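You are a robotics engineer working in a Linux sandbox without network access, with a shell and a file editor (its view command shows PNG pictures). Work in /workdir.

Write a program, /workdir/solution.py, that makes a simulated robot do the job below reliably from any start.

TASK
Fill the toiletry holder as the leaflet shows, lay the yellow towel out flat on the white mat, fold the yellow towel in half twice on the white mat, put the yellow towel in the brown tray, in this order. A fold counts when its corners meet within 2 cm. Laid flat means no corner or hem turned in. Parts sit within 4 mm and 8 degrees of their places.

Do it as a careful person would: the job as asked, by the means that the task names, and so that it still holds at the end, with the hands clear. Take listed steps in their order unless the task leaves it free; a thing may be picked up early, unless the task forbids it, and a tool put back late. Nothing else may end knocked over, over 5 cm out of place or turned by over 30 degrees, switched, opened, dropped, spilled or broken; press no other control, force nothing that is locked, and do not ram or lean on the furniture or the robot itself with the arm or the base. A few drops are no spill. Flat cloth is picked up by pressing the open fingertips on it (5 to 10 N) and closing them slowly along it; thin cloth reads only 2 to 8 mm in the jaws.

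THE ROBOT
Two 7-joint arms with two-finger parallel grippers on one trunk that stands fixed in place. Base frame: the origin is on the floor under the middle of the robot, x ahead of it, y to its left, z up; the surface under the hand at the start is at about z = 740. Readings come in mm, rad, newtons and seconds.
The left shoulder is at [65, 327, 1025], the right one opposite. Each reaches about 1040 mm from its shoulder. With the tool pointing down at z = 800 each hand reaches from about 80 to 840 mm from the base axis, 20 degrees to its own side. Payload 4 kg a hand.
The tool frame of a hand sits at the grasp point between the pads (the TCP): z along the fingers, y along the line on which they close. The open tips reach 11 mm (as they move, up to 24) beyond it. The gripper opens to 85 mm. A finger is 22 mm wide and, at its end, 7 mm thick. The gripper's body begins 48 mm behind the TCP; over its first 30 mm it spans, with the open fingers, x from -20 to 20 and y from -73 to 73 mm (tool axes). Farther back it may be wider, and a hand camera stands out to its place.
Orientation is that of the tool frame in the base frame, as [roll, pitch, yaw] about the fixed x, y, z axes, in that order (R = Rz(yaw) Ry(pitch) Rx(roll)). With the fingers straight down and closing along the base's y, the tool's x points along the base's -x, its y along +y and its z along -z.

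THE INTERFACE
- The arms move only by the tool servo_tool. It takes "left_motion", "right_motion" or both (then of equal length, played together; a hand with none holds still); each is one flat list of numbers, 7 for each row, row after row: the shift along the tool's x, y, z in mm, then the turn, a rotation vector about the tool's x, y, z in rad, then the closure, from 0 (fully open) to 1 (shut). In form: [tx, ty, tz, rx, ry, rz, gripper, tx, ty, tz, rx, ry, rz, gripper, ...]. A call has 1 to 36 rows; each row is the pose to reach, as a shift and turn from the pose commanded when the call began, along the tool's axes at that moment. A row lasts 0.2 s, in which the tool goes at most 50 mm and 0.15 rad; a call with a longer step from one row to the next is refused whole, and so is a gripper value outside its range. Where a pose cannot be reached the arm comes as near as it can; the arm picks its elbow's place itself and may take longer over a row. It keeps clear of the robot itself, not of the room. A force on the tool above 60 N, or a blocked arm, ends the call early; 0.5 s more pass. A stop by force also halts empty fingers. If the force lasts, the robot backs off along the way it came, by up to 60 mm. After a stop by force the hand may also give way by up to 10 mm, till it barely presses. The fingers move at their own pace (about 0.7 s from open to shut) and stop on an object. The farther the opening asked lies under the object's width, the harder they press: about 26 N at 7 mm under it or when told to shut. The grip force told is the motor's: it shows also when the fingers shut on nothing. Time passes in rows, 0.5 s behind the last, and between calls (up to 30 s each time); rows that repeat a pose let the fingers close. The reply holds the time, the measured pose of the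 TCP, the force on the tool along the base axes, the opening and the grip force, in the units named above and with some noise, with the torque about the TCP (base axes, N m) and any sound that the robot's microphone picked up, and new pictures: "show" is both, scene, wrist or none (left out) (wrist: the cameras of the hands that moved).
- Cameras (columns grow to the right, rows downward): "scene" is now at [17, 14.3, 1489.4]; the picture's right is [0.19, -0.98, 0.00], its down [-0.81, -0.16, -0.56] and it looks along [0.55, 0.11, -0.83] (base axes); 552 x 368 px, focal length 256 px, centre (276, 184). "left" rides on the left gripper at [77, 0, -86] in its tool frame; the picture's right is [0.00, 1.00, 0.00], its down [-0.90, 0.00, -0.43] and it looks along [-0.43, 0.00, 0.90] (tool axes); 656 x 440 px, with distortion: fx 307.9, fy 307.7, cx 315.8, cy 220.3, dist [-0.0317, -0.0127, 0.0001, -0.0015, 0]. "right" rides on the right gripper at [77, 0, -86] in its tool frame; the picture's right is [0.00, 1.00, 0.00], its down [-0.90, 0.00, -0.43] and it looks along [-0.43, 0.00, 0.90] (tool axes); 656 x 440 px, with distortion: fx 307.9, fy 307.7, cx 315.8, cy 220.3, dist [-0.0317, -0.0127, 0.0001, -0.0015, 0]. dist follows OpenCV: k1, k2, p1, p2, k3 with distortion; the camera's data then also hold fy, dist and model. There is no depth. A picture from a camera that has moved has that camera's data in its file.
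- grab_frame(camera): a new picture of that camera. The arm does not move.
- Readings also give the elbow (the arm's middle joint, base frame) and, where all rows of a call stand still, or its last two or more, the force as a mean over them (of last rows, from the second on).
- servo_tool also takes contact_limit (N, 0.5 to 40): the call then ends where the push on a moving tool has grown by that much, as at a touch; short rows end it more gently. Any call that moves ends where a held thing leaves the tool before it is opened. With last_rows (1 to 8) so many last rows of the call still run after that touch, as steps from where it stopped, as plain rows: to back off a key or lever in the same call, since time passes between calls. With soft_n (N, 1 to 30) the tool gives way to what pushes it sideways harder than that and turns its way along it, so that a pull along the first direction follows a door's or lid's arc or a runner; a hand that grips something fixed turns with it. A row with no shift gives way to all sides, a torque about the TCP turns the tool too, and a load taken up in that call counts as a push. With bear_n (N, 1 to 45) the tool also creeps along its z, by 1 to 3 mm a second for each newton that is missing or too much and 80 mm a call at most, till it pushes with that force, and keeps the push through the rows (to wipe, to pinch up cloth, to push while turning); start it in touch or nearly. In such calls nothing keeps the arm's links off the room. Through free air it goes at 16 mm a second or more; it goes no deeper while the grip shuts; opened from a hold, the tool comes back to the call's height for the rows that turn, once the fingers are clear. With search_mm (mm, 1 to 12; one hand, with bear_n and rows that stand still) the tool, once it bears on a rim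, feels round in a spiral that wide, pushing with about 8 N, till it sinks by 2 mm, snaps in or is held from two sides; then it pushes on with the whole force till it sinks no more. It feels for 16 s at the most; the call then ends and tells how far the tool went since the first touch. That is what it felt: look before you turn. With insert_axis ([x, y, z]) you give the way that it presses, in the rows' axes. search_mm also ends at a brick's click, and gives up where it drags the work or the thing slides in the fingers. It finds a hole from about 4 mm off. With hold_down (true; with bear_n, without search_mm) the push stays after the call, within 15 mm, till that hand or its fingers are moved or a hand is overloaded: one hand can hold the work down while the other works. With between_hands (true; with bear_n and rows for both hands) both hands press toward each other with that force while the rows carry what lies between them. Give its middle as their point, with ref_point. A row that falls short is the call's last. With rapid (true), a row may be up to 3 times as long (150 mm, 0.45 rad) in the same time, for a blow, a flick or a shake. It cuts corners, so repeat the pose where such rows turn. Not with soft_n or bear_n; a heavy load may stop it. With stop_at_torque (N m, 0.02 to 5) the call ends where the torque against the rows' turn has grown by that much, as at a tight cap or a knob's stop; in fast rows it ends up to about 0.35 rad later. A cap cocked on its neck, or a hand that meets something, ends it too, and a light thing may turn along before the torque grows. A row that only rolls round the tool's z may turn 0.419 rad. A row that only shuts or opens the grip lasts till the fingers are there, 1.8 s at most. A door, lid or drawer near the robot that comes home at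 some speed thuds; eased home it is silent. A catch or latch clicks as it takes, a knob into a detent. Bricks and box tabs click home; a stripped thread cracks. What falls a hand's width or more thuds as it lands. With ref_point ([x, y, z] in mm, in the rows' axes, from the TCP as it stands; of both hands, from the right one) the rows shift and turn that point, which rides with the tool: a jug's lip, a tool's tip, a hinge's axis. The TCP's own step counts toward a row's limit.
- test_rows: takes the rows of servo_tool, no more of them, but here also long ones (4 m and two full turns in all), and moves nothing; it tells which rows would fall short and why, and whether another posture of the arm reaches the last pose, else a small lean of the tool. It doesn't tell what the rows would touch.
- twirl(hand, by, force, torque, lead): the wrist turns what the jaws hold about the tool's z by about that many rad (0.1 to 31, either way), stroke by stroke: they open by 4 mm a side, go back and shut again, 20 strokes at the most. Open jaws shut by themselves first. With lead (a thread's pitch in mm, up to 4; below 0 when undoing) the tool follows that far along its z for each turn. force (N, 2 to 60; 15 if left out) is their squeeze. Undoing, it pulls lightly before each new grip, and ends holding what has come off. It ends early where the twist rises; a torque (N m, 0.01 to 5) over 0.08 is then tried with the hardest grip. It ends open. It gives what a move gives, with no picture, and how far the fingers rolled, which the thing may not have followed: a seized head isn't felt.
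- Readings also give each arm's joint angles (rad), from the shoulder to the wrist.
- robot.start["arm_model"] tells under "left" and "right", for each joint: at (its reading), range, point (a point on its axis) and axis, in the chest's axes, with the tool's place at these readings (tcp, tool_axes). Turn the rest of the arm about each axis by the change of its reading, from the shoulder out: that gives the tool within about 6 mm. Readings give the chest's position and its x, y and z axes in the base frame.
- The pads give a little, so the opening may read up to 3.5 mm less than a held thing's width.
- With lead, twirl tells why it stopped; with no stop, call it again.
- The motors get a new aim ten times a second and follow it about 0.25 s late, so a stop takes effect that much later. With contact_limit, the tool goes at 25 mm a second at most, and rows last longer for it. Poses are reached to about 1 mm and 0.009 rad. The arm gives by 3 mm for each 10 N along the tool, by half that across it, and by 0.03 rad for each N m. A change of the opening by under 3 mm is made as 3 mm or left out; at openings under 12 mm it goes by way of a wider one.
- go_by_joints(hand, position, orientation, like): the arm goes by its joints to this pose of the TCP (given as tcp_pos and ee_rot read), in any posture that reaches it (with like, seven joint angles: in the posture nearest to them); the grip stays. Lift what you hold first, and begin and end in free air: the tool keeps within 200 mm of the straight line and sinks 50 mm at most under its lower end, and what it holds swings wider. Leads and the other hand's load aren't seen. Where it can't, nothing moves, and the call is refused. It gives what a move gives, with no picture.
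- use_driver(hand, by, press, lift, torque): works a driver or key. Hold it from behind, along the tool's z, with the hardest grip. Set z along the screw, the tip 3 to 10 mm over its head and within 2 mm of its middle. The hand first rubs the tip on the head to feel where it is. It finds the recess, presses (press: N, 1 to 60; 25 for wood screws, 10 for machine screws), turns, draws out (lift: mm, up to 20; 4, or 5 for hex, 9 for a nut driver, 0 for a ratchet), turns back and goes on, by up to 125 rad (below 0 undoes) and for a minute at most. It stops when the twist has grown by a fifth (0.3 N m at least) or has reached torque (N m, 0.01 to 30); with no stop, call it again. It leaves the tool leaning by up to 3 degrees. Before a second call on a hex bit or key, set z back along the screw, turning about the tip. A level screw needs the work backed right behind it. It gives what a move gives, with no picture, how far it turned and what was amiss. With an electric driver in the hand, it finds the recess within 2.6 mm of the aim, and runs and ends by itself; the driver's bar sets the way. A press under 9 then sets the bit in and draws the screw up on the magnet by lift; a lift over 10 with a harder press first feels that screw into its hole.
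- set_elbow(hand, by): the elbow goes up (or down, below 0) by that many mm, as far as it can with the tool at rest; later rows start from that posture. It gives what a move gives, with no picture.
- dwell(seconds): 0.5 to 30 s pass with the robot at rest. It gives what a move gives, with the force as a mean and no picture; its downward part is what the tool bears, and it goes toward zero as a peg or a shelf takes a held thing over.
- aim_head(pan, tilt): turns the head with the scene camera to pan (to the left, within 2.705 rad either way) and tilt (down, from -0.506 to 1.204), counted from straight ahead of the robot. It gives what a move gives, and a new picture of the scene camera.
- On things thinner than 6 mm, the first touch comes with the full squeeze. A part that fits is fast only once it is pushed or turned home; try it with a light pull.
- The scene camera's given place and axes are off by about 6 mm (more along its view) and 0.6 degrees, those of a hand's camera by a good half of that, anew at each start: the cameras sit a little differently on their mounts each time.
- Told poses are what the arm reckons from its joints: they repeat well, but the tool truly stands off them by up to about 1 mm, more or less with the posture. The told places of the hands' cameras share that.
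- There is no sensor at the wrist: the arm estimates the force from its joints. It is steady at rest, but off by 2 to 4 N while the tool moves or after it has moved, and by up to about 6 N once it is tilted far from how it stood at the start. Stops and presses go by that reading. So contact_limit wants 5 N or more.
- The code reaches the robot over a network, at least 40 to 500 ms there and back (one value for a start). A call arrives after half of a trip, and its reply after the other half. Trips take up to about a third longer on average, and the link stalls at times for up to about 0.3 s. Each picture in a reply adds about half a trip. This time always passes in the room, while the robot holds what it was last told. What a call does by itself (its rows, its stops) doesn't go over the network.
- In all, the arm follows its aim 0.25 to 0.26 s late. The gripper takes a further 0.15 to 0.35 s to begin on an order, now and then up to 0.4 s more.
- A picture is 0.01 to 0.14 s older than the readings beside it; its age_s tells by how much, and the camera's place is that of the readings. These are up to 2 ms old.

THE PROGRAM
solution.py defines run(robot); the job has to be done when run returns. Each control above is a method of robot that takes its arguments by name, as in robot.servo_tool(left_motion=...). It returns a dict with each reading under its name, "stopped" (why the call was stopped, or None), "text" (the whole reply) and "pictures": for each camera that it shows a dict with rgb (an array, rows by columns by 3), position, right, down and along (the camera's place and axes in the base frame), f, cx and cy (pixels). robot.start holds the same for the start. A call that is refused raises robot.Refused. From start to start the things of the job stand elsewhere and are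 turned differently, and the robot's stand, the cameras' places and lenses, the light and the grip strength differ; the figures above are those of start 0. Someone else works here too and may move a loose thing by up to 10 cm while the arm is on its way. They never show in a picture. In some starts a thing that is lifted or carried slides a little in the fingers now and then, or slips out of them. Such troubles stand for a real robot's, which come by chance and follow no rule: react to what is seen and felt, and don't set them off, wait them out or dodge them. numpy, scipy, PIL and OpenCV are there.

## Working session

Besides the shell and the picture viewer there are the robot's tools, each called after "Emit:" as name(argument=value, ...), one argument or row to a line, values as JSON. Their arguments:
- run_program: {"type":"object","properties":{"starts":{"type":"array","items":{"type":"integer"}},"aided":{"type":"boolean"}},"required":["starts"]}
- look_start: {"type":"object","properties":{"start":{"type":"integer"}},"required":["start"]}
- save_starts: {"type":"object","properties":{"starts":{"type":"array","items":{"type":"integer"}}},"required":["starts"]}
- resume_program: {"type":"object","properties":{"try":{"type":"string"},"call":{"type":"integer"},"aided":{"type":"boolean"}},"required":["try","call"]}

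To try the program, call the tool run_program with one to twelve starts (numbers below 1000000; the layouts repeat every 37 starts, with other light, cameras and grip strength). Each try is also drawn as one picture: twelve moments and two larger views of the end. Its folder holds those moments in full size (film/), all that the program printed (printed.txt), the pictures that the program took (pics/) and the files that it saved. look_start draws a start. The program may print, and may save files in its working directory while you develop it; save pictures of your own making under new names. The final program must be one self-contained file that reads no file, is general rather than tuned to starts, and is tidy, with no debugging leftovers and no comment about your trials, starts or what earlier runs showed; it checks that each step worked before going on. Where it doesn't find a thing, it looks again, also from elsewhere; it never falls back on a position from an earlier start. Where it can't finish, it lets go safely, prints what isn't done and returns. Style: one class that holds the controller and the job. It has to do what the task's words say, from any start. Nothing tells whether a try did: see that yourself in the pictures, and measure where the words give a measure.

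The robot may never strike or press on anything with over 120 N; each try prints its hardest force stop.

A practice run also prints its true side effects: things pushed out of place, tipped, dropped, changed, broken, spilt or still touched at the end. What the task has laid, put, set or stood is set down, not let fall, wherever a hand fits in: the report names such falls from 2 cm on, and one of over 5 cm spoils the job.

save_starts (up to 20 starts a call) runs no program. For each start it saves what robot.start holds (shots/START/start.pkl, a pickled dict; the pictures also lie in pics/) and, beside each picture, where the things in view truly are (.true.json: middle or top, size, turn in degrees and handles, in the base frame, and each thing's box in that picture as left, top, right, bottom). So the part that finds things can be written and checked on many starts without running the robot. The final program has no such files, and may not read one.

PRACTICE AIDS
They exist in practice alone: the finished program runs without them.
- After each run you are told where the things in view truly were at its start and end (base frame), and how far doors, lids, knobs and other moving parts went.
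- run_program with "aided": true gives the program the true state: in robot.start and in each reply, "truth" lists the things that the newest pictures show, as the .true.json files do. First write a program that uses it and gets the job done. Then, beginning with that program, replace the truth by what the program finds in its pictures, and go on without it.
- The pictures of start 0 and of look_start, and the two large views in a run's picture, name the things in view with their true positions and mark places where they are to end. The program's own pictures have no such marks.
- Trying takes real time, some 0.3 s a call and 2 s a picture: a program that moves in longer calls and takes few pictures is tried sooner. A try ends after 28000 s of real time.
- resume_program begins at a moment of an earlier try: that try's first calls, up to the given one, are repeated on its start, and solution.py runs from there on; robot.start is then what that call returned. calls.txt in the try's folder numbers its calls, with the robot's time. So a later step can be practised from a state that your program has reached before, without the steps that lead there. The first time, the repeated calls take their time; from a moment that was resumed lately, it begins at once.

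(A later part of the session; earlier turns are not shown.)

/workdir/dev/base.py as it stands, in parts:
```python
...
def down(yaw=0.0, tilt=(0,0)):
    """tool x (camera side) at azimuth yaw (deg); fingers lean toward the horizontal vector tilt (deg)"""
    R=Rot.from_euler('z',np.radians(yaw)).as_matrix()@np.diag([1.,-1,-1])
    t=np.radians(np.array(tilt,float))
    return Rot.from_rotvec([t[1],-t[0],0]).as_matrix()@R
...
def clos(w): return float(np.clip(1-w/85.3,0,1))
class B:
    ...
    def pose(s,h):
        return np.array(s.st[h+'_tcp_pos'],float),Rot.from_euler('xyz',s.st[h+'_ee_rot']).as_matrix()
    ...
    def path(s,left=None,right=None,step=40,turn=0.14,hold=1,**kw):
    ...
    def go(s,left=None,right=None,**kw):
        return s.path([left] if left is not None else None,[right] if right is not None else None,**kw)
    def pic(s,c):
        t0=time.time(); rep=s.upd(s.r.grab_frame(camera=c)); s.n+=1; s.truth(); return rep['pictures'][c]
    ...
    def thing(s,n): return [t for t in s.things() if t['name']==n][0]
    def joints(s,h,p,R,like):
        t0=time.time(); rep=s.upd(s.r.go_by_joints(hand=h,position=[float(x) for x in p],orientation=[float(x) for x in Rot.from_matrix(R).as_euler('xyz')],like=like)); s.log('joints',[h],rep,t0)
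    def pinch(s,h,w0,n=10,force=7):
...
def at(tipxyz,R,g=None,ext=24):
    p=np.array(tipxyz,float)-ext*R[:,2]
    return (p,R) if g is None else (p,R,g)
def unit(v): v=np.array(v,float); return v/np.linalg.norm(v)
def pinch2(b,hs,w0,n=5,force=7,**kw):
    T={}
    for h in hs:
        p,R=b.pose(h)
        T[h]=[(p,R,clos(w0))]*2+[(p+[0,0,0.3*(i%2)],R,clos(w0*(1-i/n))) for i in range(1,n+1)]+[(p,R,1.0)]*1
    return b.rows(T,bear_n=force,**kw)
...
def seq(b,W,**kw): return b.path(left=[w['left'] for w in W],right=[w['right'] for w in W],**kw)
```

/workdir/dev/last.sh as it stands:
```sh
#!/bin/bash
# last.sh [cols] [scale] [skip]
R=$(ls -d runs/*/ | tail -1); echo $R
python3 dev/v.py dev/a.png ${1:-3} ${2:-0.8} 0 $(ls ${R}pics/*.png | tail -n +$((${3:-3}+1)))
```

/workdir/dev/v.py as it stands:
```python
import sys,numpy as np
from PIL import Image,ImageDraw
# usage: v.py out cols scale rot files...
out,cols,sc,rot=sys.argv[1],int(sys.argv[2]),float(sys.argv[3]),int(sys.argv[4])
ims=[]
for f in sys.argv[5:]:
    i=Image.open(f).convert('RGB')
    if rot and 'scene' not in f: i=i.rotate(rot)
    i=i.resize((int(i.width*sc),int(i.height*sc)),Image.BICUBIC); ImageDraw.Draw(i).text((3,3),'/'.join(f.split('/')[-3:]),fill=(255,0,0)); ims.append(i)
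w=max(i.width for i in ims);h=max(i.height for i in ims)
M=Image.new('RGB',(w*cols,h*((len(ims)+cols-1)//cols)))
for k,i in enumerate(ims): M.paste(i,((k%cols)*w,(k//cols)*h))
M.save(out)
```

View /workdir/dev/a.png

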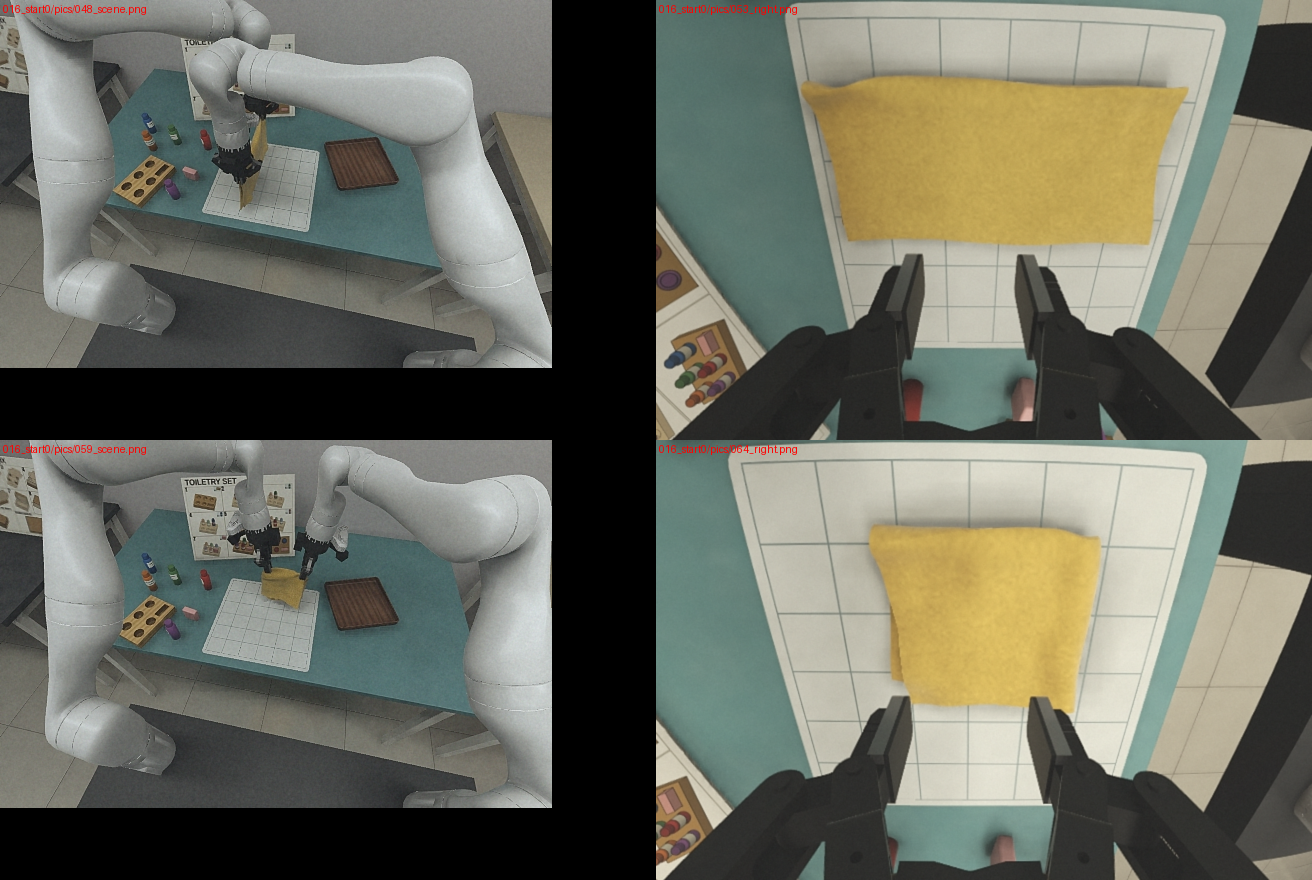

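```bash
cd /workdir; cat >> dev/base.py <<'E'
def corners(b):
    return np.array(b.thing('yellow towel')['own_corners'])[:,:2]
def w2(x,y,z,t,g=None,a=0,half=55,ap=10):
    v=np.array([-np.sin(np.radians(a)),np.cos(np.radians(a))]); u=np.array([v[1],-v[0]]); c=np.array([x,y])
    return dict(left=at([*(c+half*v),z],down(a+90,-ap*v+t*u),g),right=at([*(c-half*v),z],down(a-90,ap*v+t*u),g))
E
cat dev/base.py > solution.py; cat >> solution.py <<'E'
def run(robot):
    b=B(robot)
    b.pic('scene')
    C=corners(b)
    N=(C[0]+C[1])/2; F=(C[2]+C[3])/2; u=unit(F-N); a=np.degrees(np.arctan2(u[1],u[0])); v=np.array([-u[1],u[0]])
    N=N+13*u+3*v; F=F-13*u+3*v; L=np.linalg.norm(F-N)
    b.go(left=at([*F,860],down(a,(15,0)),clos(40)),right=at([*N,860],down(a),clos(40)))
    b.go(left=at([*F,748],down(a,(15,0)),clos(40)),right=at([*N,745],down(a),clos(40)),hold=0)
    pinch2(b,['left','right'],40,n=10)
    b.pic('scene')
    def w(y,z,t,g=None,xc=530): return dict(left=at([xc+L/2,y,z],down(0,(15,t)),g),right=at([xc-L/2,y,z],down(0,(0,t)),g))
    y0=40
    seq(b,[w(148,900,0,xc=500),w(y0+145,905,0)],step=30,hold=2)
    b.pic('scene')
    seq(b,[w(y0+135,875,0),w(y0+75,815,10),w(y0+25,770,20),w(y0,754,30)],step=25,hold=0)
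    b.pic('scene')
    seq(b,[w(y0,754,30,clos(24)),w(y0,754,30,clos(24)),w(y0-25,762,30,clos(24)),w(y0-35,800,15,clos(40)),w(y0-10,870,0,clos(40))],hold=0)
    b.go(left=([560,300,950],down(90)),right=([560,100,920],down(-90)))
    b.pic('right')
    C=corners(b)
    N=(C[0]+C[1])/2; F=(C[2]+C[3])/2; u=unit(F-N); a=np.degrees(np.arctan2(u[1],u[0])); v=np.array([-u[1],u[0]])
    M=(N+F)/2-70*v+4*u
    W=70
    seq(b,[w2(*M,830,0,clos(W),a,58),w2(*M,746,0,clos(W),a,58)],hold=0)
    pinch2(b,['left','right'],W,n=14)
    b.pic('scene')
    x0=460
    seq(b,[w2(*M,900,0,half=58),w2(x0+145,M[1],905,0,half=58)],step=30,hold=2)
    b.pic('scene')
    seq(b,[w2(x0+135,M[1],875,0,half=58),w2(x0+75,M[1],815,10,half=58),w2(x0+25,M[1],775,20,half=58),w2(x0,M[1],760,30,half=58)],step=25,hold=0)
    b.pic('scene')
    seq(b,[w2(x0,M[1],760,30,clos(40),half=58)]*2+[w2(x0-30,M[1],770,25,clos(40),half=58),w2(x0-30,M[1],810,15,clos(50)),w2(x0-10,M[1],880,0,clos(50))],hold=0)
    b.go(left=([500,400,1000],down(90)),right=([530,M[1]+40,900],down(-90)))
    b.pic('right')
E
```

```text
(no output)
```

Emit:
resume_program(
  try="runs/014_start0",
  call=25,
  aided=true,
)

```text
start 0: the program ran to its end; ended at 138 s after 22 calls; force stops 0; side effects: none; picture: runs/017_start0/film.png
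truly, at the start (base frame, mm): toiletry holder middle [435.0, 549.0, 754.0], turned -17.0 degrees; orange hair wash bottle middle [586.0, 602.0, 783.0], turned -42.0 degrees; green hair balm bottle middle [634.0, 525.0, 783.0], turned -119.0 degrees; blue shower gel bottle middle [673.0, 648.0, 783.0], turned 15.0 degrees; purple hand cream bottle middle [402.0, 429.0, 783.0], turned 156.0 degrees; red bath foam bottle middle [633.0, 399.0, 783.0], turned 165.0 degrees; pink soap bar middle [487.0, 404.0, 762.0], turned -100.0 degrees; yellow towel middle [440.0, -202.0, 752.0], its own corners [[359.0, -99.0, 743.0], [433.0, -375.0, 745.0], [514.0, -292.0, 743.0], [450.0, -35.0, 761.0]], 46% lying open; white mat top [530.0, 150.0, 742.0], turned -90.0 degrees; brown tray top [666.0, -171.0, 745.0], turned -71.0 degrees; brown tray middle [666.0, -171.0, 752.0], turned -71.0 degrees
truly, at the end (base frame, mm): toiletry holder middle [435.0, 549.0, 754.0], turned -17.0 degrees; orange hair wash bottle middle [586.0, 602.0, 783.0], turned -42.0 degrees; green hair balm bottle middle [634.0, 525.0, 783.0], turned -119.0 degrees; blue shower gel bottle middle [673.0, 648.0, 783.0], turned 15.0 degrees; purple hand cream bottle middle [402.0, 429.0, 783.0], turned 156.0 degrees; red bath foam bottle middle [633.0, 399.0, 783.0], turned 165.0 degrees; pink soap bar middle [487.0, 404.0, 762.0], turned -100.0 degrees; yellow towel middle [505.0, 101.0, 754.0], its own corners [[568.0, 179.0, 746.0], [575.0, 163.0, 750.0], [581.0, 160.0, 754.0], [573.0, 172.0, 764.0]], 28% lying open; white mat top [530.0, 150.0, 742.0], turned -90.0 degrees; brown tray top [666.0, -171.0, 745.0], turned -71.0 degrees; brown tray middle [666.0, -171.0, 752.0], turned -71.0 degrees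; toiletry leaflet middle [912.0, 329.0, 873.0], turned -74.0 degrees
.0, 750.0], [387.0, 163.0, 745.0], [677.0, 165.0, 745.0], [673.0, 173.0, 753.0]] 0.51 765.0
10 rows l p[654.3, 29.8, 893.8] q[0.3, 0.9, -0.4, 1.1, 0.6, 1.0, -0.8] F[0.7, -2.0, 1.6] w40.3 gf0.0 | r p[399.8, 29.7, 894.6] q[0.6, 0.6, -0.3, 1.6, 0.2, 1.0, -1.0] F[-0.4, -0.2, -1.8] w40.0 gf0.1 None 113.0 8.7
11 rows l p[558.7, 300.5, 949.3] q[-0.0, 0.5, -0.1, 1.5, 0.1, 1.1, -1.7] F[-0.1, -1.0, 0.0] w40.3 gf0.1 | r p[560.4, 99.7, 919.1] q[0.7, 1.0, 0.1, 0.7, -0.1, 1.5, -2.2] F[0.1, -1.1, -1.4] w40.0 gf0.1 None 116.3 4.3
12    TOWEL [535.0, 102.0, 748.0] [[379.0, 173.0, 749.0], [387.0, 163.0, 745.0], [677.0, 165.0, 745.0], [673.0, 173.0, 752.0]] 0.52 759.0
13 rows l p[532.9, 159.6, 770.5] q[0.1, 0.8, -0.2, 1.7, -0.0, 0.6, -1.8] F[-2.1, -1.0, 0.7] w69.9 gf0.1 | r p[534.4, 37.0, 769.9] q[0.6, 0.9, -0.0, 1.4, -0.2, 0.7, -2.0] F[0.0, 0.3, -0.2] w69.9 gf0.1 None 119.1 4.5
14 rows l p[534.6, 158.4, 773.0] q[0.1, 0.8, -0.2, 1.7, -0.0, 0.6, -1.8] F[1.7, -0.1, 6.7] w10.7 gf25.6 | r p[535.7, 39.6, 771.0] q[0.6, 0.9, -0.0, 1.4, -0.2, 0.7, -2.0] F[-0.1, 0.1, 8.0] w13.3 gf17.0 None 125.2 37.4
15    TOWEL [537.0, 104.0, 750.0] [[416.0, 180.0, 749.0], [422.0, 169.0, 745.0], [649.0, 168.0, 745.0], [643.0, 176.0, 753.0]] 0.41 777.0
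16 rows l p[603.4, 158.9, 924.4] q[0.1, 0.7, -0.2, 1.3, -0.0, 1.1, -1.8] F[0.3, -3.6, 1.6] w9.6 gf24.2 | r p[603.5, 37.2, 922.4] q[0.5, 0.9, 0.0, 0.9, -0.2, 1.3, -2.0] F[-0.5, 3.3, -0.7] w10.4 gf25.0 None 128.6 15.8
17    TOWEL [602.0, 102.0, 854.0] [[587.0, 181.0, 785.0], [591.0, 166.0, 783.0], [604.0, 160.0, 781.0], [612.0, 172.0, 796.0]] 0.1 928.0
18 rows l p[450.1, 160.9, 781.1] q[0.5, 0.7, 0.0, 2.5, -0.1, -0.5, -1.9] F[1.1, -4.4, 2.8] w9.6 gf24.0 | r p[449.4, 36.6, 781.2] q[1.2, 0.8, 0.5, 2.1, -0.1, -0.1, -2.4] F[1.8, 3.7, 0.5] w9.3 gf21.7 None 132.0 17.7
19    TOWEL [506.0, 102.0, 756.0] [[567.0, 179.0, 746.0], [574.0, 164.0, 750.0], [579.0, 161.0, 754.0], [571.0, 173.0, 764.0]] 0.26 785.0
20 rows l p[449.6, 160.1, 902.6] q[0.1, 0.4, -0.2, 1.9, -0.1, 0.8, -1.8] F[-1.1, -1.0, -0.5] w49.6 gf0.0 | r p[448.6, 37.6, 903.0] q[0.7, 0.6, 0.0, 1.6, -0.2, 0.9, -2.2] F[0.6, 0.2, -1.0] w49.6 gf0.1 None 135.2 7.4
21 rows l p[500.0, 399.8, 999.6] q[-0.2, 0.4, -0.1, 1.6, 0.0, 1.2, -1.4] F[0.8, 0.4, 0.2] w49.6 gf0.0 | r p[530.8, 139.2, 898.2] q[0.8, 1.0, 0.1, 0.7, -0.1, 1.4, -2.3] F[1.1, -0.1, -1.9] w49.6 gf0.1 None 137.6 1.9
22    TOWEL [505.0, 101.0, 754.0] [[568.0, 179.0, 746.0], [575.0, 163.0, 750.0], [581.0, 160.0, 754.0], [573.0, 172.0, 764.0]] 0.28 771.0
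```

```bash
cd /workdir; cat > dev/p.sh <<'E'
#!/bin/bash
R=$(ls -d runs/*/ | tail -1); sed -E 's/ q\[[^]]*\]//g; s/\.0([],])/\1/g' ${R}printed.txt | cut -c1-${1:-190}
E
chmod +x dev/p.sh; dev/p.sh; python3 dev/v.py dev/a.png 2 1.0 0 $(ls $(ls -d runs/*/ | tail -1)pics/*right.png)
```

```text
1    TOWEL [498, 148, 745] [[353, 301, 745], [350, 12, 743], [634, 2, 745], [640, 291, 750]] 1.0 754.0
2 rows l p[618, 149.6, 882.8] F[0.1, -0.6, 1.9] w40.3 gf0.1 | r p[365, 158.5, 883.3] F[0.5, 0.1, -1.6] w40.0 gf0.1 None 96.9 4.7
3 rows l p[617.7, 150.8, 771.6] F[2, -0.1, 1.7] w40.3 gf0.0 | r p[364.5, 159.4, 769.1] F[0.6, -0.3, -0.3] w40.0 gf0.1 None 98.4 3.3
4 rows l p[620.4, 149.2, 769.6] F[1.7, -2, 7.2] w5.2 gf26.0 | r p[365.8, 159.1, 769.4] F[0.1, -1.9, 5.9] w4.1 gf25.7 None 103.7 24.5
5    TOWEL [501, 151, 746] [[351, 289, 746], [348, 31, 743], [638, 19, 745], [644, 275, 749]] 0.92 759.0
6 rows l p[653.6, 186.1, 923.3] F[-0.5, 0.9, 0.3] w4.1 gf25.7 | r p[400.6, 185.7, 923.5] F[-0.1, 1.1, -1.9] w4.1 gf25.4 None 106.8 17.3
7    TOWEL [535, 185, 835] [[382, 190, 767], [391, 182, 770], [670, 182, 769], [673, 199, 770]] 0.13 911.0
8 rows l p[654.4, 28.1, 773.9] F[1.6, -0.4, 1] w4.1 gf25.7 | r p[400.2, 27.9, 775.6] F[0.6, 0.1, -1.2] w4.1 gf25.9 None 110.2 17.5
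9    TOWEL [535, 102, 749] [[379, 173, 750], [387, 163, 745], [677, 165, 745], [673, 173, 753]] 0.51 765.0
10 rows l p[654.3, 29.8, 893.8] F[0.7, -2, 1.6] w40.3 gf0.0 | r p[399.8, 29.7, 894.6] F[-0.4, -0.2, -1.8] w40.0 gf0.1 None 113.0 8.7
11 rows l p[558.7, 300.5, 949.3] F[-0.1, -1, 0] w40.3 gf0.1 | r p[560.4, 99.7, 919.1] F[0.1, -1.1, -1.4] w40.0 gf0.1 None 116.3 4.3
12    TOWEL [535, 102, 748] [[379, 173, 749], [387, 163, 745], [677, 165, 745], [673, 173, 752]] 0.52 759.0
13 rows l p[532.9, 159.6, 770.5] F[-2.1, -1, 0.7] w69.9 gf0.1 | r p[534.4, 37, 769.9] F[0, 0.3, -0.2] w69.9 gf0.1 None 119.1 4.5
14 rows l p[534.6, 158.4, 773] F[1.7, -0.1, 6.7] w10.7 gf25.6 | r p[535.7, 39.6, 771] F[-0.1, 0.1, 8] w13.3 gf17.0 None 125.2 37.4
15    TOWEL [537, 104, 750] [[416, 180, 749], [422, 169, 745], [649, 168, 745], [643, 176, 753]] 0.41 777.0
16 rows l p[603.4, 158.9, 924.4] F[0.3, -3.6, 1.6] w9.6 gf24.2 | r p[603.5, 37.2, 922.4] F[-0.5, 3.3, -0.7] w10.4 gf25.0 None 128.6 15.8
17    TOWEL [602, 102, 854] [[587, 181, 785], [591, 166, 783], [604, 160, 781], [612, 172, 796]] 0.1 928.0
18 rows l p[450.1, 160.9, 781.1] F[1.1, -4.4, 2.8] w9.6 gf24.0 | r p[449.4, 36.6, 781.2] F[1.8, 3.7, 0.5] w9.3 gf21.7 None 132.0 17.7
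19    TOWEL [506, 102, 756] [[567, 179, 746], [574, 164, 750], [579, 161, 754], [571, 173, 764]] 0.26 785.0
20 rows l p[449.6, 160.1, 902.6] F[-1.1, -1, -0.5] w49.6 gf0.0 | r p[448.6, 37.6, 903] F[0.6, 0.2, -1] w49.6 gf0.1 None 135.2 7.4
21 rows l p[500, 399.8, 999.6] F[0.8, 0.4, 0.2] w49.6 gf0.0 | r p[530.8, 139.2, 898.2] F[1.1, -0.1, -1.9] w49.6 gf0.1 None 137.6 1.9
22    TOWEL [505, 101, 754] [[568, 179, 746], [575, 163, 750], [581, 160, 754], [573, 172, 764]] 0.28 771.0
```

View /workdir/dev/a.png

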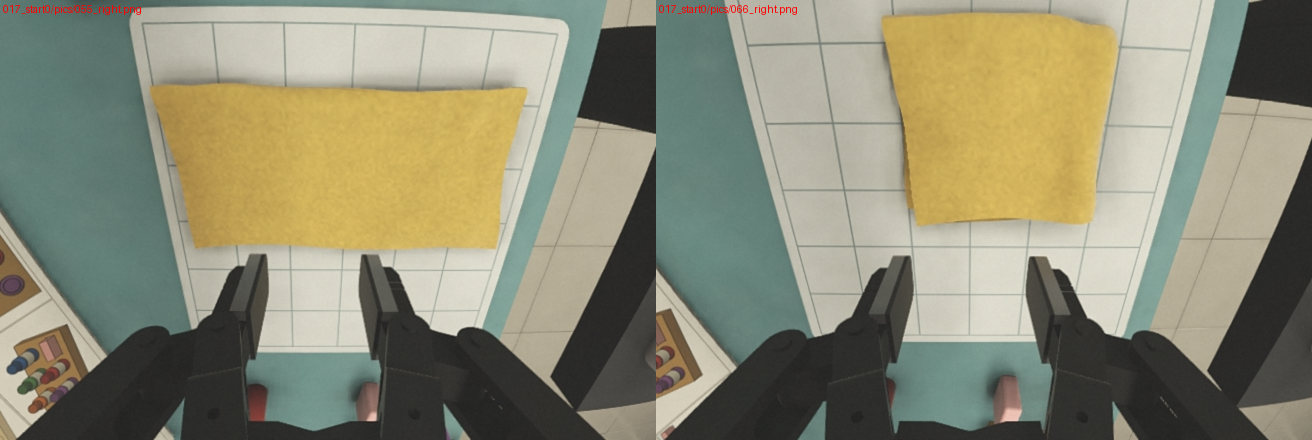

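```bash
cd /workdir; cat dev/base.py > solution.py; cat >> solution.py <<'E'
def run(robot):
    b=B(robot)
    b.pic('scene')
    C=corners(b)
    N=(C[0]+C[1])/2; F=(C[2]+C[3])/2; u=unit(F-N); a=np.degrees(np.arctan2(u[1],u[0])); v=np.array([-u[1],u[0]])
    M=(N+F)/2-60*v
    W=76
    b.go(left=([500,450,1000],down(90)))
    def w(x,y,z,t=0,g=None,a=0): return at([x,y,z],down(a-90,(t,0)),g)
    b.path(right=[w(*M,830,0,clos(W),a),w(*M,743,0,clos(W),a)],hold=0)
    pinch2(b,['right'],W,n=15)
    b.pic('scene')
    x0=520;y=M[1]
    b.path(right=[w(*M,900,0),w(x0+125,y,900,55)],step=30,hold=2)
    b.pic('scene')
    b.path(right=[w(x0+115,y,865,55),w(x0+65,y,810,50),w(x0+25,y,775,45),w(x0,y,762,45)],step=25,hold=0)
    b.pic('scene')
    b.path(right=[w(x0,y,762,45,clos(40))]*2+[w(x0-40,y,766,45,clos(40)),w(x0-40,y,810,30,clos(50)),([560,y+40,900],down(-90))],hold=0)
    b.pic('right')
E
```

```text
(no output)
```

Emit:
resume_program(
  try="runs/017_start0",
  call=37,
  aided=true,
)

```text
start 0: the program ran to its end; ended at 135 s after 11 calls; force stops 0; side effects: none; picture: runs/018_start0/film.png
truly, at the start (base frame, mm): toiletry holder middle [435.0, 549.0, 754.0], turned -17.0 degrees; orange hair wash bottle middle [586.0, 602.0, 783.0], turned -42.0 degrees; green hair balm bottle middle [634.0, 525.0, 783.0], turned -119.0 degrees; blue shower gel bottle middle [673.0, 648.0, 783.0], turned 15.0 degrees; purple hand cream bottle middle [402.0, 429.0, 783.0], turned 156.0 degrees; red bath foam bottle middle [633.0, 399.0, 783.0], turned 165.0 degrees; pink soap bar middle [487.0, 404.0, 762.0], turned -100.0 degrees; yellow towel middle [440.0, -202.0, 752.0], its own corners [[359.0, -99.0, 743.0], [433.0, -375.0,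 745.0], [514.0, -292.0, 743.0], [450.0, -35.0, 761.0]], 46% lying open; white mat top [530.0, 150.0, 742.0], turned -90.0 degrees; brown tray top [666.0, -171.0, 745.0], turned -71.0 degrees; brown tray middle [666.0, -171.0, 752.0], turned -71.0 degrees
truly, at the end (base frame, mm): toiletry holder middle [435.0, 549.0, 754.0], turned -17.0 degrees; orange hair wash bottle middle [586.0, 602.0, 783.0], turned -42.0 degrees; green hair balm bottle middle [634.0, 525.0, 783.0], turned -119.0 degrees; blue shower gel bottle middle [673.0, 648.0, 783.0], turned 15.0 degrees; purple hand cream bottle middle [402.0, 429.0, 783.0], turned 156.0 degrees; red bath foam bottle middle [633.0, 399.0, 783.0], turned 165.0 degrees; pink soap bar middle [487.0, 404.0, 762.0], turned -100.0 degrees; yellow towel middle [563.0, 102.0, 756.0], its own corners [[606.0, 183.0, 746.0], [623.0, 151.0, 745.0], [642.0, 170.0, 745.0], [634.0, 175.0, 753.0]], 28% lying open; white mat top [530.0, 150.0, 742.0], turned -90.0 degrees; brown tray top [666.0, -171.0, 745.0], turned -71.0 degrees; brown tray middle [666.0, -171.0, 752.0], turned -71.0 degrees
1    TOWEL [535.0, 102.0, 748.0] [[379.0, 173.0, 749.0], [387.0, 163.0, 745.0], [677.0, 165.0, 745.0], [673.0, 173.0, 752.0]] 0.52 759.0
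2 rows l p[500.6, 450.4, 1000.3] q[-0.4, 0.4, -0.1, 1.5, 0.1, 1.2, -1.4] F[-1.9, -1.3, -1.0] w40.3 gf0.1 None 119.1 2.5
3 rows r p[529.7, 109.5, 766.7] q[0.8, 1.1, 0.1, 1.0, -0.1, 1.1, -2.3] F[-0.3, -1.1, -0.2] w76.0 gf0.2 None 120.8 2.7
4 rows r p[531.1, 112.0, 772.5] q[0.8, 1.1, 0.1, 1.0, -0.1, 1.1, -2.3] F[-0.3, 1.1, 7.0] w11.9 gf24.4 None 125.4 20.6
5    TOWEL [536.0, 107.0, 751.0] [[413.0, 178.0, 749.0], [421.0, 168.0, 745.0], [649.0, 170.0, 745.0], [645.0, 178.0, 752.0]] 0.41 787.0
6 rows r p[624.7, 106.0, 905.7] q[1.4, 1.0, 0.9, 1.5, 0.3, 0.3, -2.9] F[0.6, 0.3, -1.1] w10.7 gf21.7 None 129.5 17.8
7    TOWEL [651.0, 104.0, 846.0] [[622.0, 171.0, 776.0], [632.0, 144.0, 770.0], [646.0, 171.0, 778.0], [663.0, 179.0, 800.0]] 0.13 913.0
8 rows r p[502.9, 108.5, 779.2] q[1.6, 1.1, 0.9, 1.7, -0.2, 0.2, -2.7] F[2.9, 0.6, 0.3] w10.4 gf20.9 None 132.7 12.0
9    TOWEL [564.0, 102.0, 757.0] [[605.0, 183.0, 746.0], [623.0, 151.0, 745.0], [641.0, 170.0, 745.0], [633.0, 175.0, 753.0]] 0.26 787.0
10 rows r p[472.6, 108.3, 781.8] q[1.7, 1.1, 0.9, 1.8, -0.2, 0.2, -2.7] F[0.4, 0.4, -0.1] w39.7 gf0.0 None 134.6 5.0
    > right hand out of reach, approached as far as the arm can: row 4 (row 4: the arm would meet the robot's body; short by 10.0 mm and 0.0 rad)
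11    TOWEL [563.0, 102.0, 756.0] [[606.0, 183.0, 746.0], [623.0, 151.0, 745.0], [642.0, 170.0, 745.0], [634.0, 175.0, 753.0]] 0.28 777.0
```

```bash
cd /workdir; dev/p.sh; dev/last.sh 3 0.8 1
```

```text
1    TOWEL [535, 102, 748] [[379, 173, 749], [387, 163, 745], [677, 165, 745], [673, 173, 752]] 0.52 759.0
2 rows l p[500.6, 450.4, 1000.3] F[-1.9, -1.3, -1] w40.3 gf0.1 None 119.1 2.5
3 rows r p[529.7, 109.5, 766.7] F[-0.3, -1.1, -0.2] w76.0 gf0.2 None 120.8 2.7
4 rows r p[531.1, 112, 772.5] F[-0.3, 1.1, 7] w11.9 gf24.4 None 125.4 20.6
5    TOWEL [536, 107, 751] [[413, 178, 749], [421, 168, 745], [649, 170, 745], [645, 178, 752]] 0.41 787.0
6 rows r p[624.7, 106, 905.7] F[0.6, 0.3, -1.1] w10.7 gf21.7 None 129.5 17.8
7    TOWEL [651, 104, 846] [[622, 171, 776], [632, 144, 770], [646, 171, 778], [663, 179, 800]] 0.13 913.0
8 rows r p[502.9, 108.5, 779.2] F[2.9, 0.6, 0.3] w10.4 gf20.9 None 132.7 12.0
9    TOWEL [564, 102, 757] [[605, 183, 746], [623, 151, 745], [641, 170, 745], [633, 175, 753]] 0.26 787.0
10 rows r p[472.6, 108.3, 781.8] F[0.4, 0.4, -0.1] w39.7 gf0.0 None 134.6 5.0
    > right hand out of reach, approached as far as the arm can: row 4 (row 4: the arm would meet the robot's body; short by 10.0 mm and 0.0 rad)
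11    TOWEL [563, 102, 756] [[606, 183, 746], [623, 151, 745], [642, 170, 745], [634, 175, 753]] 0.28 777.0
runs/018_start0/
```

View /workdir/dev/a.png

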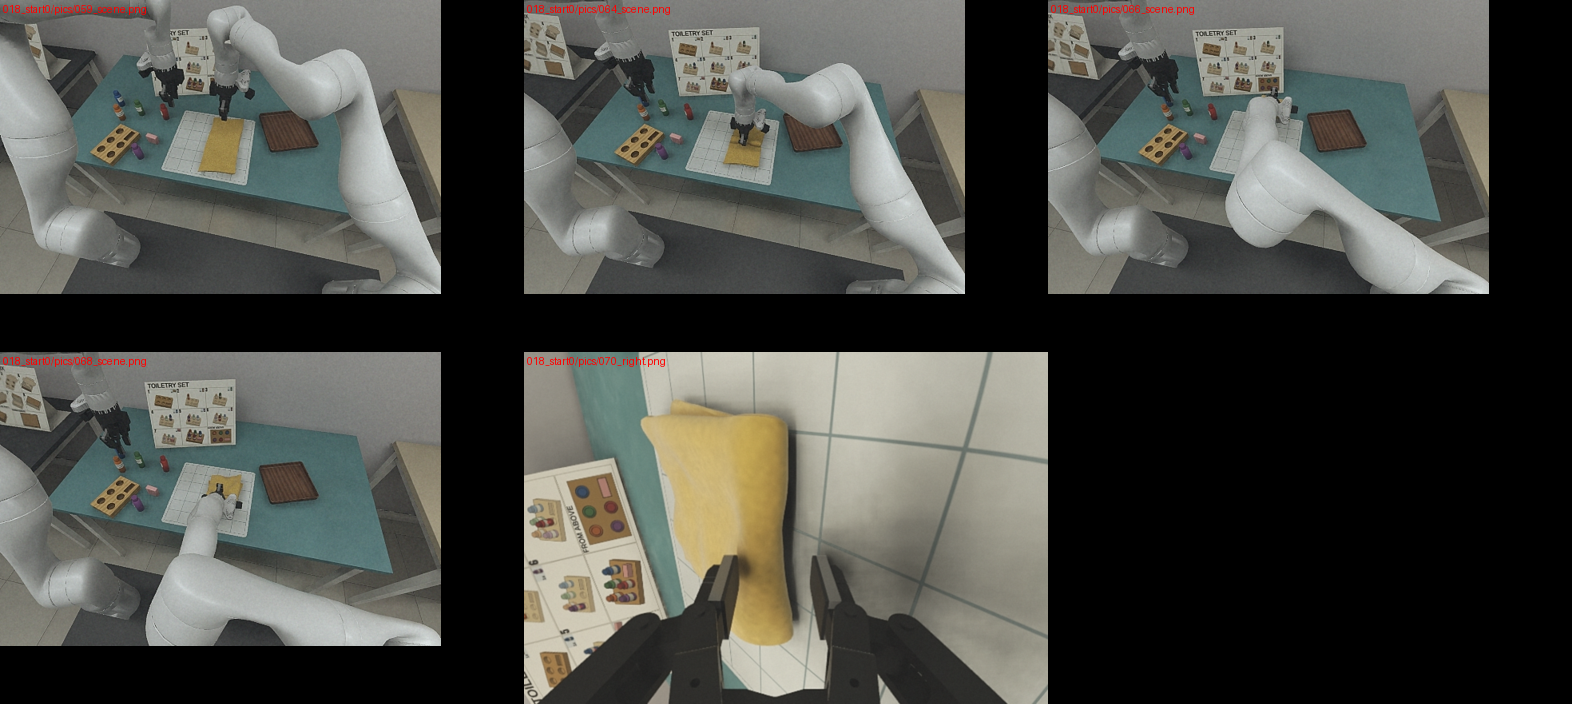

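```bash
cd /workdir; cat runs/017_start0/pics/066_right.json; cat > dev/cam.py <<'E'
import numpy as np, cv2, json
from PIL import Image
def load(f):
    d=json.load(open(f.replace('.png','.json'))); d['rgb']=np.array(Image.open(f).convert('RGB')); return d
def project(c,P):
    P=np.asarray(P,float)-np.array(c['position'])
    z=P@np.array(c['along']); x=P@np.array(c['right'])/z; y=P@np.array(c['down'])/z
    k=c.get('dist')
    if k is not None:
        r=x*x+y*y; m=1+k[0]*r+k[1]*r*r+k[4]*r**3
        x,y=x*m+2*k[2]*x*y+k[3]*(r+2*x*x),y*m+k[2]*(r+2*y*y)+2*k[3]*x*y
    return np.stack([c['cx']+c['f']*x,c['cy']+c.get('fy',c['f'])*y],-1)
def ortho(c,x0,x1,y0,y1,z,s=1.0):
    X,Y=np.meshgrid(np.arange(x1,x0,-s),np.arange(y1,y0,-s),indexing='ij')
    uv=project(c,np.stack([X,Y,np.full_like(X,z)],-1)).astype(np.float32)
    return cv2.remap(c['rgb'],uv[...,0],uv[...,1],cv2.INTER_CUBIC)
def grid(im,x1,y1,s,step=20):
    im=im.copy()
    for x in range(int(x1)//step*step,int(x1-im.shape[0]*s),-step):
        r=int((x1-x)/s); cv2.line(im,(0,r),(8,r),(255,0,0),1); cv2.putText(im,str(x),(10,r+4),0,0.35,(255,0,0))
    for y in range(int(y1)//step*step,int(y1-im.shape[1]*s),-step):
        c=int((y1-y)/s); cv2.line(im,(c,0),(c,8),(255,0,0),1); cv2.putText(im,str(y),(c-10,20),0,0.35,(255,0,0))
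    return im
E
python3 -c "
import sys; sys.path.insert(0,'dev')
from cam import *
c=load('runs/017_start0/pics/066_right.png')
Image.fromarray(grid(ortho(c,400,640,0,220,762,0.4),640,220,0.4)).save('dev/a.png')
"
python3 - <<'E'
import json,glob
for s in range(37):
    T=json.load(open(f'/workdir/shots/{s}/pics/000_scene.true.json')) if glob.glob(f'/workdir/shots/{s}/pics/000_scene.true.json') else None
    T=T['things'] if isinstance(T,dict) else T
    d={}
    for t in T: d.setdefault(t['name'],t)
    g=lambda n:(d[n].get('centre') or d[n].get('top'))[:2] if n in d else None
    print(s,'mat',g('white mat'),'tray',g('brown tray'),d['brown tray']['yaw'] if 'brown tray' in d else None,'towel',g('yellow towel'))
E
```

```text
{"position": [530.6, 61.2, 985.2], "right": [-1.0, 0.0018, 0.0019], "down": [0.0024, 0.905, 0.4254], "along": [-0.0009, 0.4254, -0.9051], "f": 307.9, "cx": 315.8, "cy": 220.3, "fy": 307.7, "dist": [-0.0317, -0.0127, 0.0001, -0.0015, 0], "model": "radial", "age_s": 0.137}0 mat [530.0, 150.0] tray [666.0, -171.0] -71.0 towel [440.0, -202.0]
1 mat [630.0, 100.0] tray [768.0, -243.0] -92.0 towel [531.0, -301.0]
2 mat [530.0, 100.0] tray [691.0, -243.0] -59.0 towel [424.0, -325.0]
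3 mat [580.0, 150.0] tray [697.0, -180.0] -93.0 towel [494.0, -249.0]
4 mat [530.0, 150.0] tray [687.0, -169.0] -94.0 towel [436.0, -255.0]
5 mat [530.0, 0.0] tray [704.0, -338.0] -79.0 towel [431.0, -392.0]
6 mat [630.0, 50.0] tray [826.0, -282.0] -105.0 towel [532.0, -364.0]
7 mat [630.0, 50.0] tray [830.0, -277.0] -71.0 towel [524.0, -350.0]
8 mat [630.0, 100.0] tray [757.0, -203.0] -91.0 towel [524.0, -274.0]
9 mat [530.0, 150.0] tray [666.0, -206.0] -78.0 towel [425.0, -203.0]
10 mat [530.0, 150.0] tray [661.0, -197.0] -79.0 towel [427.0, -203.0]
11 mat [530.0, 150.0] tray [724.0, -168.0] -91.0 towel [447.0, -202.0]
12 mat [530.0, 150.0] tray [686.0, -182.0] -100.0 towel [437.0, -248.0]
13 mat [580.0, 100.0] tray [737.0, -224.0] -90.0 towel [466.0, -288.0]
14 mat [630.0, 100.0] tray [749.0, -209.0] -86.0 towel [531.0, -249.0]
15 mat [530.0, 150.0] tray [671.0, -190.0] -94.0 towel [434.0, -248.0]
16 mat [530.0, 150.0] tray [675.0, -171.0] -95.0 towel [436.0, -259.0]
17 mat [530.0, 50.0] tray [721.0, -252.0] -80.0 towel [440.0, -339.0]
18 mat [530.0, 150.0] tray [652.0, -172.0] -85.0 towel [425.0, -246.0]
19 mat [580.0, 100.0] tray [736.0, -230.0] -58.0 towel [479.0, -300.0]
20 mat [580.0, 100.0] tray [794.0, -222.0] -84.0 towel [484.0, -305.0]
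21 mat [530.0, 100.0] tray [672.0, -241.0] -99.0 towel [431.0, -338.0]
22 mat [530.0, 50.0] tray [655.0, -296.0] -94.0 towel [445.0, -305.0]
23 mat [630.0, 50.0] tray [759.0, -267.0] -84.0 towel [530.0, -301.0]
24 mat [580.0, 100.0] tray [729.0, -218.0] -93.0 towel [488.0, -300.0]
25 mat [530.0, 100.0] tray [656.0, -237.0] -96.0 towel [423.0, -295.0]
26 mat [580.0, 150.0] tray [752.0, -190.0] -73.0 towel [475.0, -210.0]
27 mat [630.0, 50.0] tray [763.0, -282.0] -77.0 towel [529.0, -331.0]
28 mat [530.0, 50.0] tray [706.0, -292.0] -94.0 towel [433.0, -335.0]
29 mat [630.0, 0.0] tray [769.0, -344.0] -92.0 towel [539.0, -413.0]
30 mat [530.0, 50.0] tray [711.0, -277.0] -97.0 towel [423.0, -340.0]
31 mat [530.0, 50.0] tray [760.0, -255.0] -81.0 towel [422.0, -315.0]
32 mat [530.0, 50.0] tray [681.0, -248.0] -87.0 towel [431.0, -339.0]
33 mat [530.0, 0.0] tray [676.0, -352.0] -118.0 towel [430.0, -425.0]
34 mat [530.0, 100.0] tray [707.0, -240.0] -110.0 towel [421.0, -306.0]
35 mat [530.0, 100.0] tray [657.0, -218.0] -81.0 towel [433.0, -266.0]
36 mat [630.0, 50.0] tray [777.0, -295.0] -95.0 towel [537.0, -336.0]
```

View /workdir/dev/a.png

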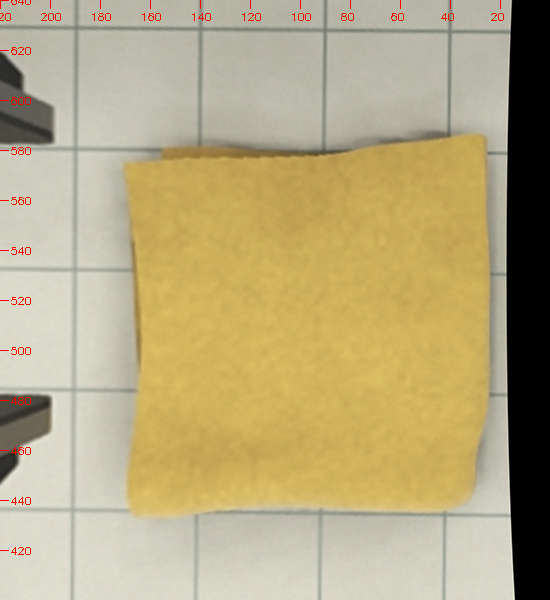

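```bash
cd /workdir; tail -3 runs/017_start0/calls.txt; cat dev/base.py > solution.py; cat >> solution.py <<'E'
def rel(b):
    T=b.thing('yellow towel'); C=np.array(T['own_corners'])[:,:2]
    print('   spread',np.round([np.linalg.norm(C[i]-C[j]) for i in range(4) for j in range(i)]))
def run(robot):
    b=B(robot)
    def d(a): return np.array([np.cos(np.radians(a)),np.sin(np.radians(a))])
    def w(p,a,z,t,g=None): return at([*p,z],down(a+90,-t*d(a)),g)
    c0=np.array([508,97.]); a0=180; W=56; r=71-18
    b.path(right=[w(c0+r*d(a0),a0,820,12,clos(W)),w(c0+r*d(a0),a0,756,12)],hold=0)
    pinch2(b,['right'],W,n=12)
    b.pic('scene'); rel(b); b.pic('right')
    tc=np.array([666,-171.]); a1=289; c1=tc-270*d(a1)
    z=b.pose('right')[0][2]-24+8
    b.path(right=[w(c0+r*d(a0),a0,z,12)]+[w(c0+(c1-c0)*k+r*d(a0+(a1-a0)*k),a0+(a1-a0)*k,z,12*(1-k)) for k in np.linspace(0.1,1,10)],step=20,hold=0)
    b.pic('scene'); rel(b); b.pic('right')
    b.path(right=[w(tc+s*d(a1),a1,z,0) for s,z in[(-150,800),(-70,800),(-20,780),(55,775),(58,765)]],step=20,hold=0)
    b.pic('scene'); rel(b)
    b.path(right=[w(tc+58*d(a1),a1,765,0,clos(45))]*2+[w(tc+58*d(a1),a1,830,0),w(tc-30*d(a1),a1-90,900,0)],hold=0)
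    b.pic('right'); rel(b)
E
```

```text
45 135.2 s servo_tool
46 137.6 s servo_tool
47 137.8 s grab_frame
```

Emit:
resume_program(
  try="runs/017_start0",
  call=47,
  aided=true,
)

```text
start 0: the program ran to its end; ended at 161 s after 11 calls; force stops 0; side effects: none; picture: runs/019_start0/film.png
truly, at the start (base frame, mm): toiletry holder middle [435.0, 549.0, 754.0], turned -17.0 degrees; orange hair wash bottle middle [586.0, 602.0, 783.0], turned -42.0 degrees; green hair balm bottle middle [634.0, 525.0, 783.0], turned -119.0 degrees; blue shower gel bottle middle [673.0, 648.0, 783.0], turned 15.0 degrees; purple hand cream bottle middle [402.0, 429.0, 783.0], turned 156.0 degrees; red bath foam bottle middle [633.0, 399.0, 783.0], turned 165.0 degrees; pink soap bar middle [487.0, 404.0, 762.0], turned -100.0 degrees; yellow towel middle [440.0, -202.0, 752.0], its own corners [[359.0, -99.0, 743.0], [433.0, -375.0, 745.0], [514.0, -292.0, 743.0], [450.0, -35.0, 761.0]], 46% lying open; white mat top [530.0, 150.0, 742.0], turned -90.0 degrees; brown tray top [666.0, -171.0, 745.0], turned -71.0 degrees; brown tray middle [666.0, -171.0, 752.0], turned -71.0 degrees
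truly, at the end (base frame, mm): toiletry holder middle [435.0, 549.0, 754.0], turned -17.0 degrees; orange hair wash bottle middle [586.0, 602.0, 783.0], turned -42.0 degrees; green hair balm bottle middle [634.0, 525.0, 783.0], turned -119.0 degrees; blue shower gel bottle middle [673.0, 648.0, 783.0], turned 15.0 degrees; purple hand cream bottle middle [402.0, 429.0, 783.0], turned 156.0 degrees; red bath foam bottle middle [633.0, 399.0, 783.0], turned 165.0 degrees; pink soap bar middle [487.0, 404.0, 762.0], turned -100.0 degrees; yellow towel middle [671.0, -190.0, 758.0], its own corners [[575.0, -157.0, 749.0], [589.0, -145.0, 752.0], [590.0, -133.0, 756.0], [581.0, -148.0, 765.0]], 28% lying open; white mat top [530.0, 150.0, 742.0], turned -90.0 degrees; brown tray top [666.0, -171.0, 745.0], turned -71.0 degrees; brown tray middle [666.0, -171.0, 752.0], turned -71.0 degrees; toiletry leaflet middle [912.0, 329.0, 873.0], turned -74.0 degrees
1 rows r p[449.6, 97.2, 780.0] q[1.0, 0.8, 0.2, 1.5, 0.0, 0.7, -2.5] F[0.3, -0.2, -0.1] w55.7 gf0.1 None 139.9 3.1
2 rows r p[455.4, 98.2, 774.1] q[1.0, 0.9, 0.2, 1.5, 0.0, 0.6, -2.5] F[1.7, 0.0, 7.6] w12.8 gf24.3 None 145.7 33.7
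3    TOWEL [498.0, 102.0, 755.0] [[560.0, 179.0, 745.0], [566.0, 163.0, 750.0], [572.0, 161.0, 754.0], [560.0, 170.0, 763.0]] 0.25 784.0
   spread [17. 22.  6.  9.  9. 15.]
4    TOWEL [498.0, 102.0, 755.0] [[560.0, 179.0, 745.0], [566.0, 163.0, 750.0], [572.0, 161.0, 754.0], [560.0, 170.0, 763.0]] 0.25 784.0
5 rows r p[591.6, 33.9, 777.6] q[0.4, 1.1, -0.4, 1.0, 0.4, 1.2, -0.5] F[-1.3, -1.7, 6.9] w11.3 gf20.1 None 151.4 37.3
6    TOWEL [576.0, 67.0, 756.0] [[483.0, 103.0, 745.0], [498.0, 115.0, 749.0], [499.0, 121.0, 754.0], [491.0, 108.0, 763.0]] 0.23 787.0
   spread [19. 24.  6.  9. 10. 15.]
7    TOWEL [576.0, 67.0, 756.0] [[483.0, 103.0, 745.0], [498.0, 115.0, 749.0], [499.0, 121.0, 754.0], [491.0, 108.0, 763.0]] 0.23 787.0
8 rows r p[687.6, -225.4, 787.3] q[-0.0, 1.1, -0.5, 1.0, 0.5, 1.1, -0.1] F[-0.1, 0.9, 0.9] w11.3 gf20.4 None 156.5 26.4
9    TOWEL [673.0, -191.0, 761.0] [[577.0, -164.0, 748.0], [592.0, -151.0, 752.0], [592.0, -139.0, 756.0], [584.0, -154.0, 765.0]] 0.24 793.0
   spread [20. 29. 12. 12.  9. 17.]
10 rows r p[655.6, -142.8, 923.6] q[0.2, 0.9, -0.1, 0.9, 0.1, 1.4, -1.6] F[0.8, -0.4, -0.6] w45.2 gf0.1 None 160.8 12.0
11    TOWEL [671.0, -190.0, 758.0] [[575.0, -157.0, 749.0], [589.0, -145.0, 752.0], [590.0, -133.0, 756.0], [581.0, -148.0, 765.0]] 0.28 779.0
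   spread [18. 28. 12. 11.  9. 17.]
```

```bash
cd /workdir; dev/last.sh 3 0.8 0
```

```text
runs/019_start0/
```

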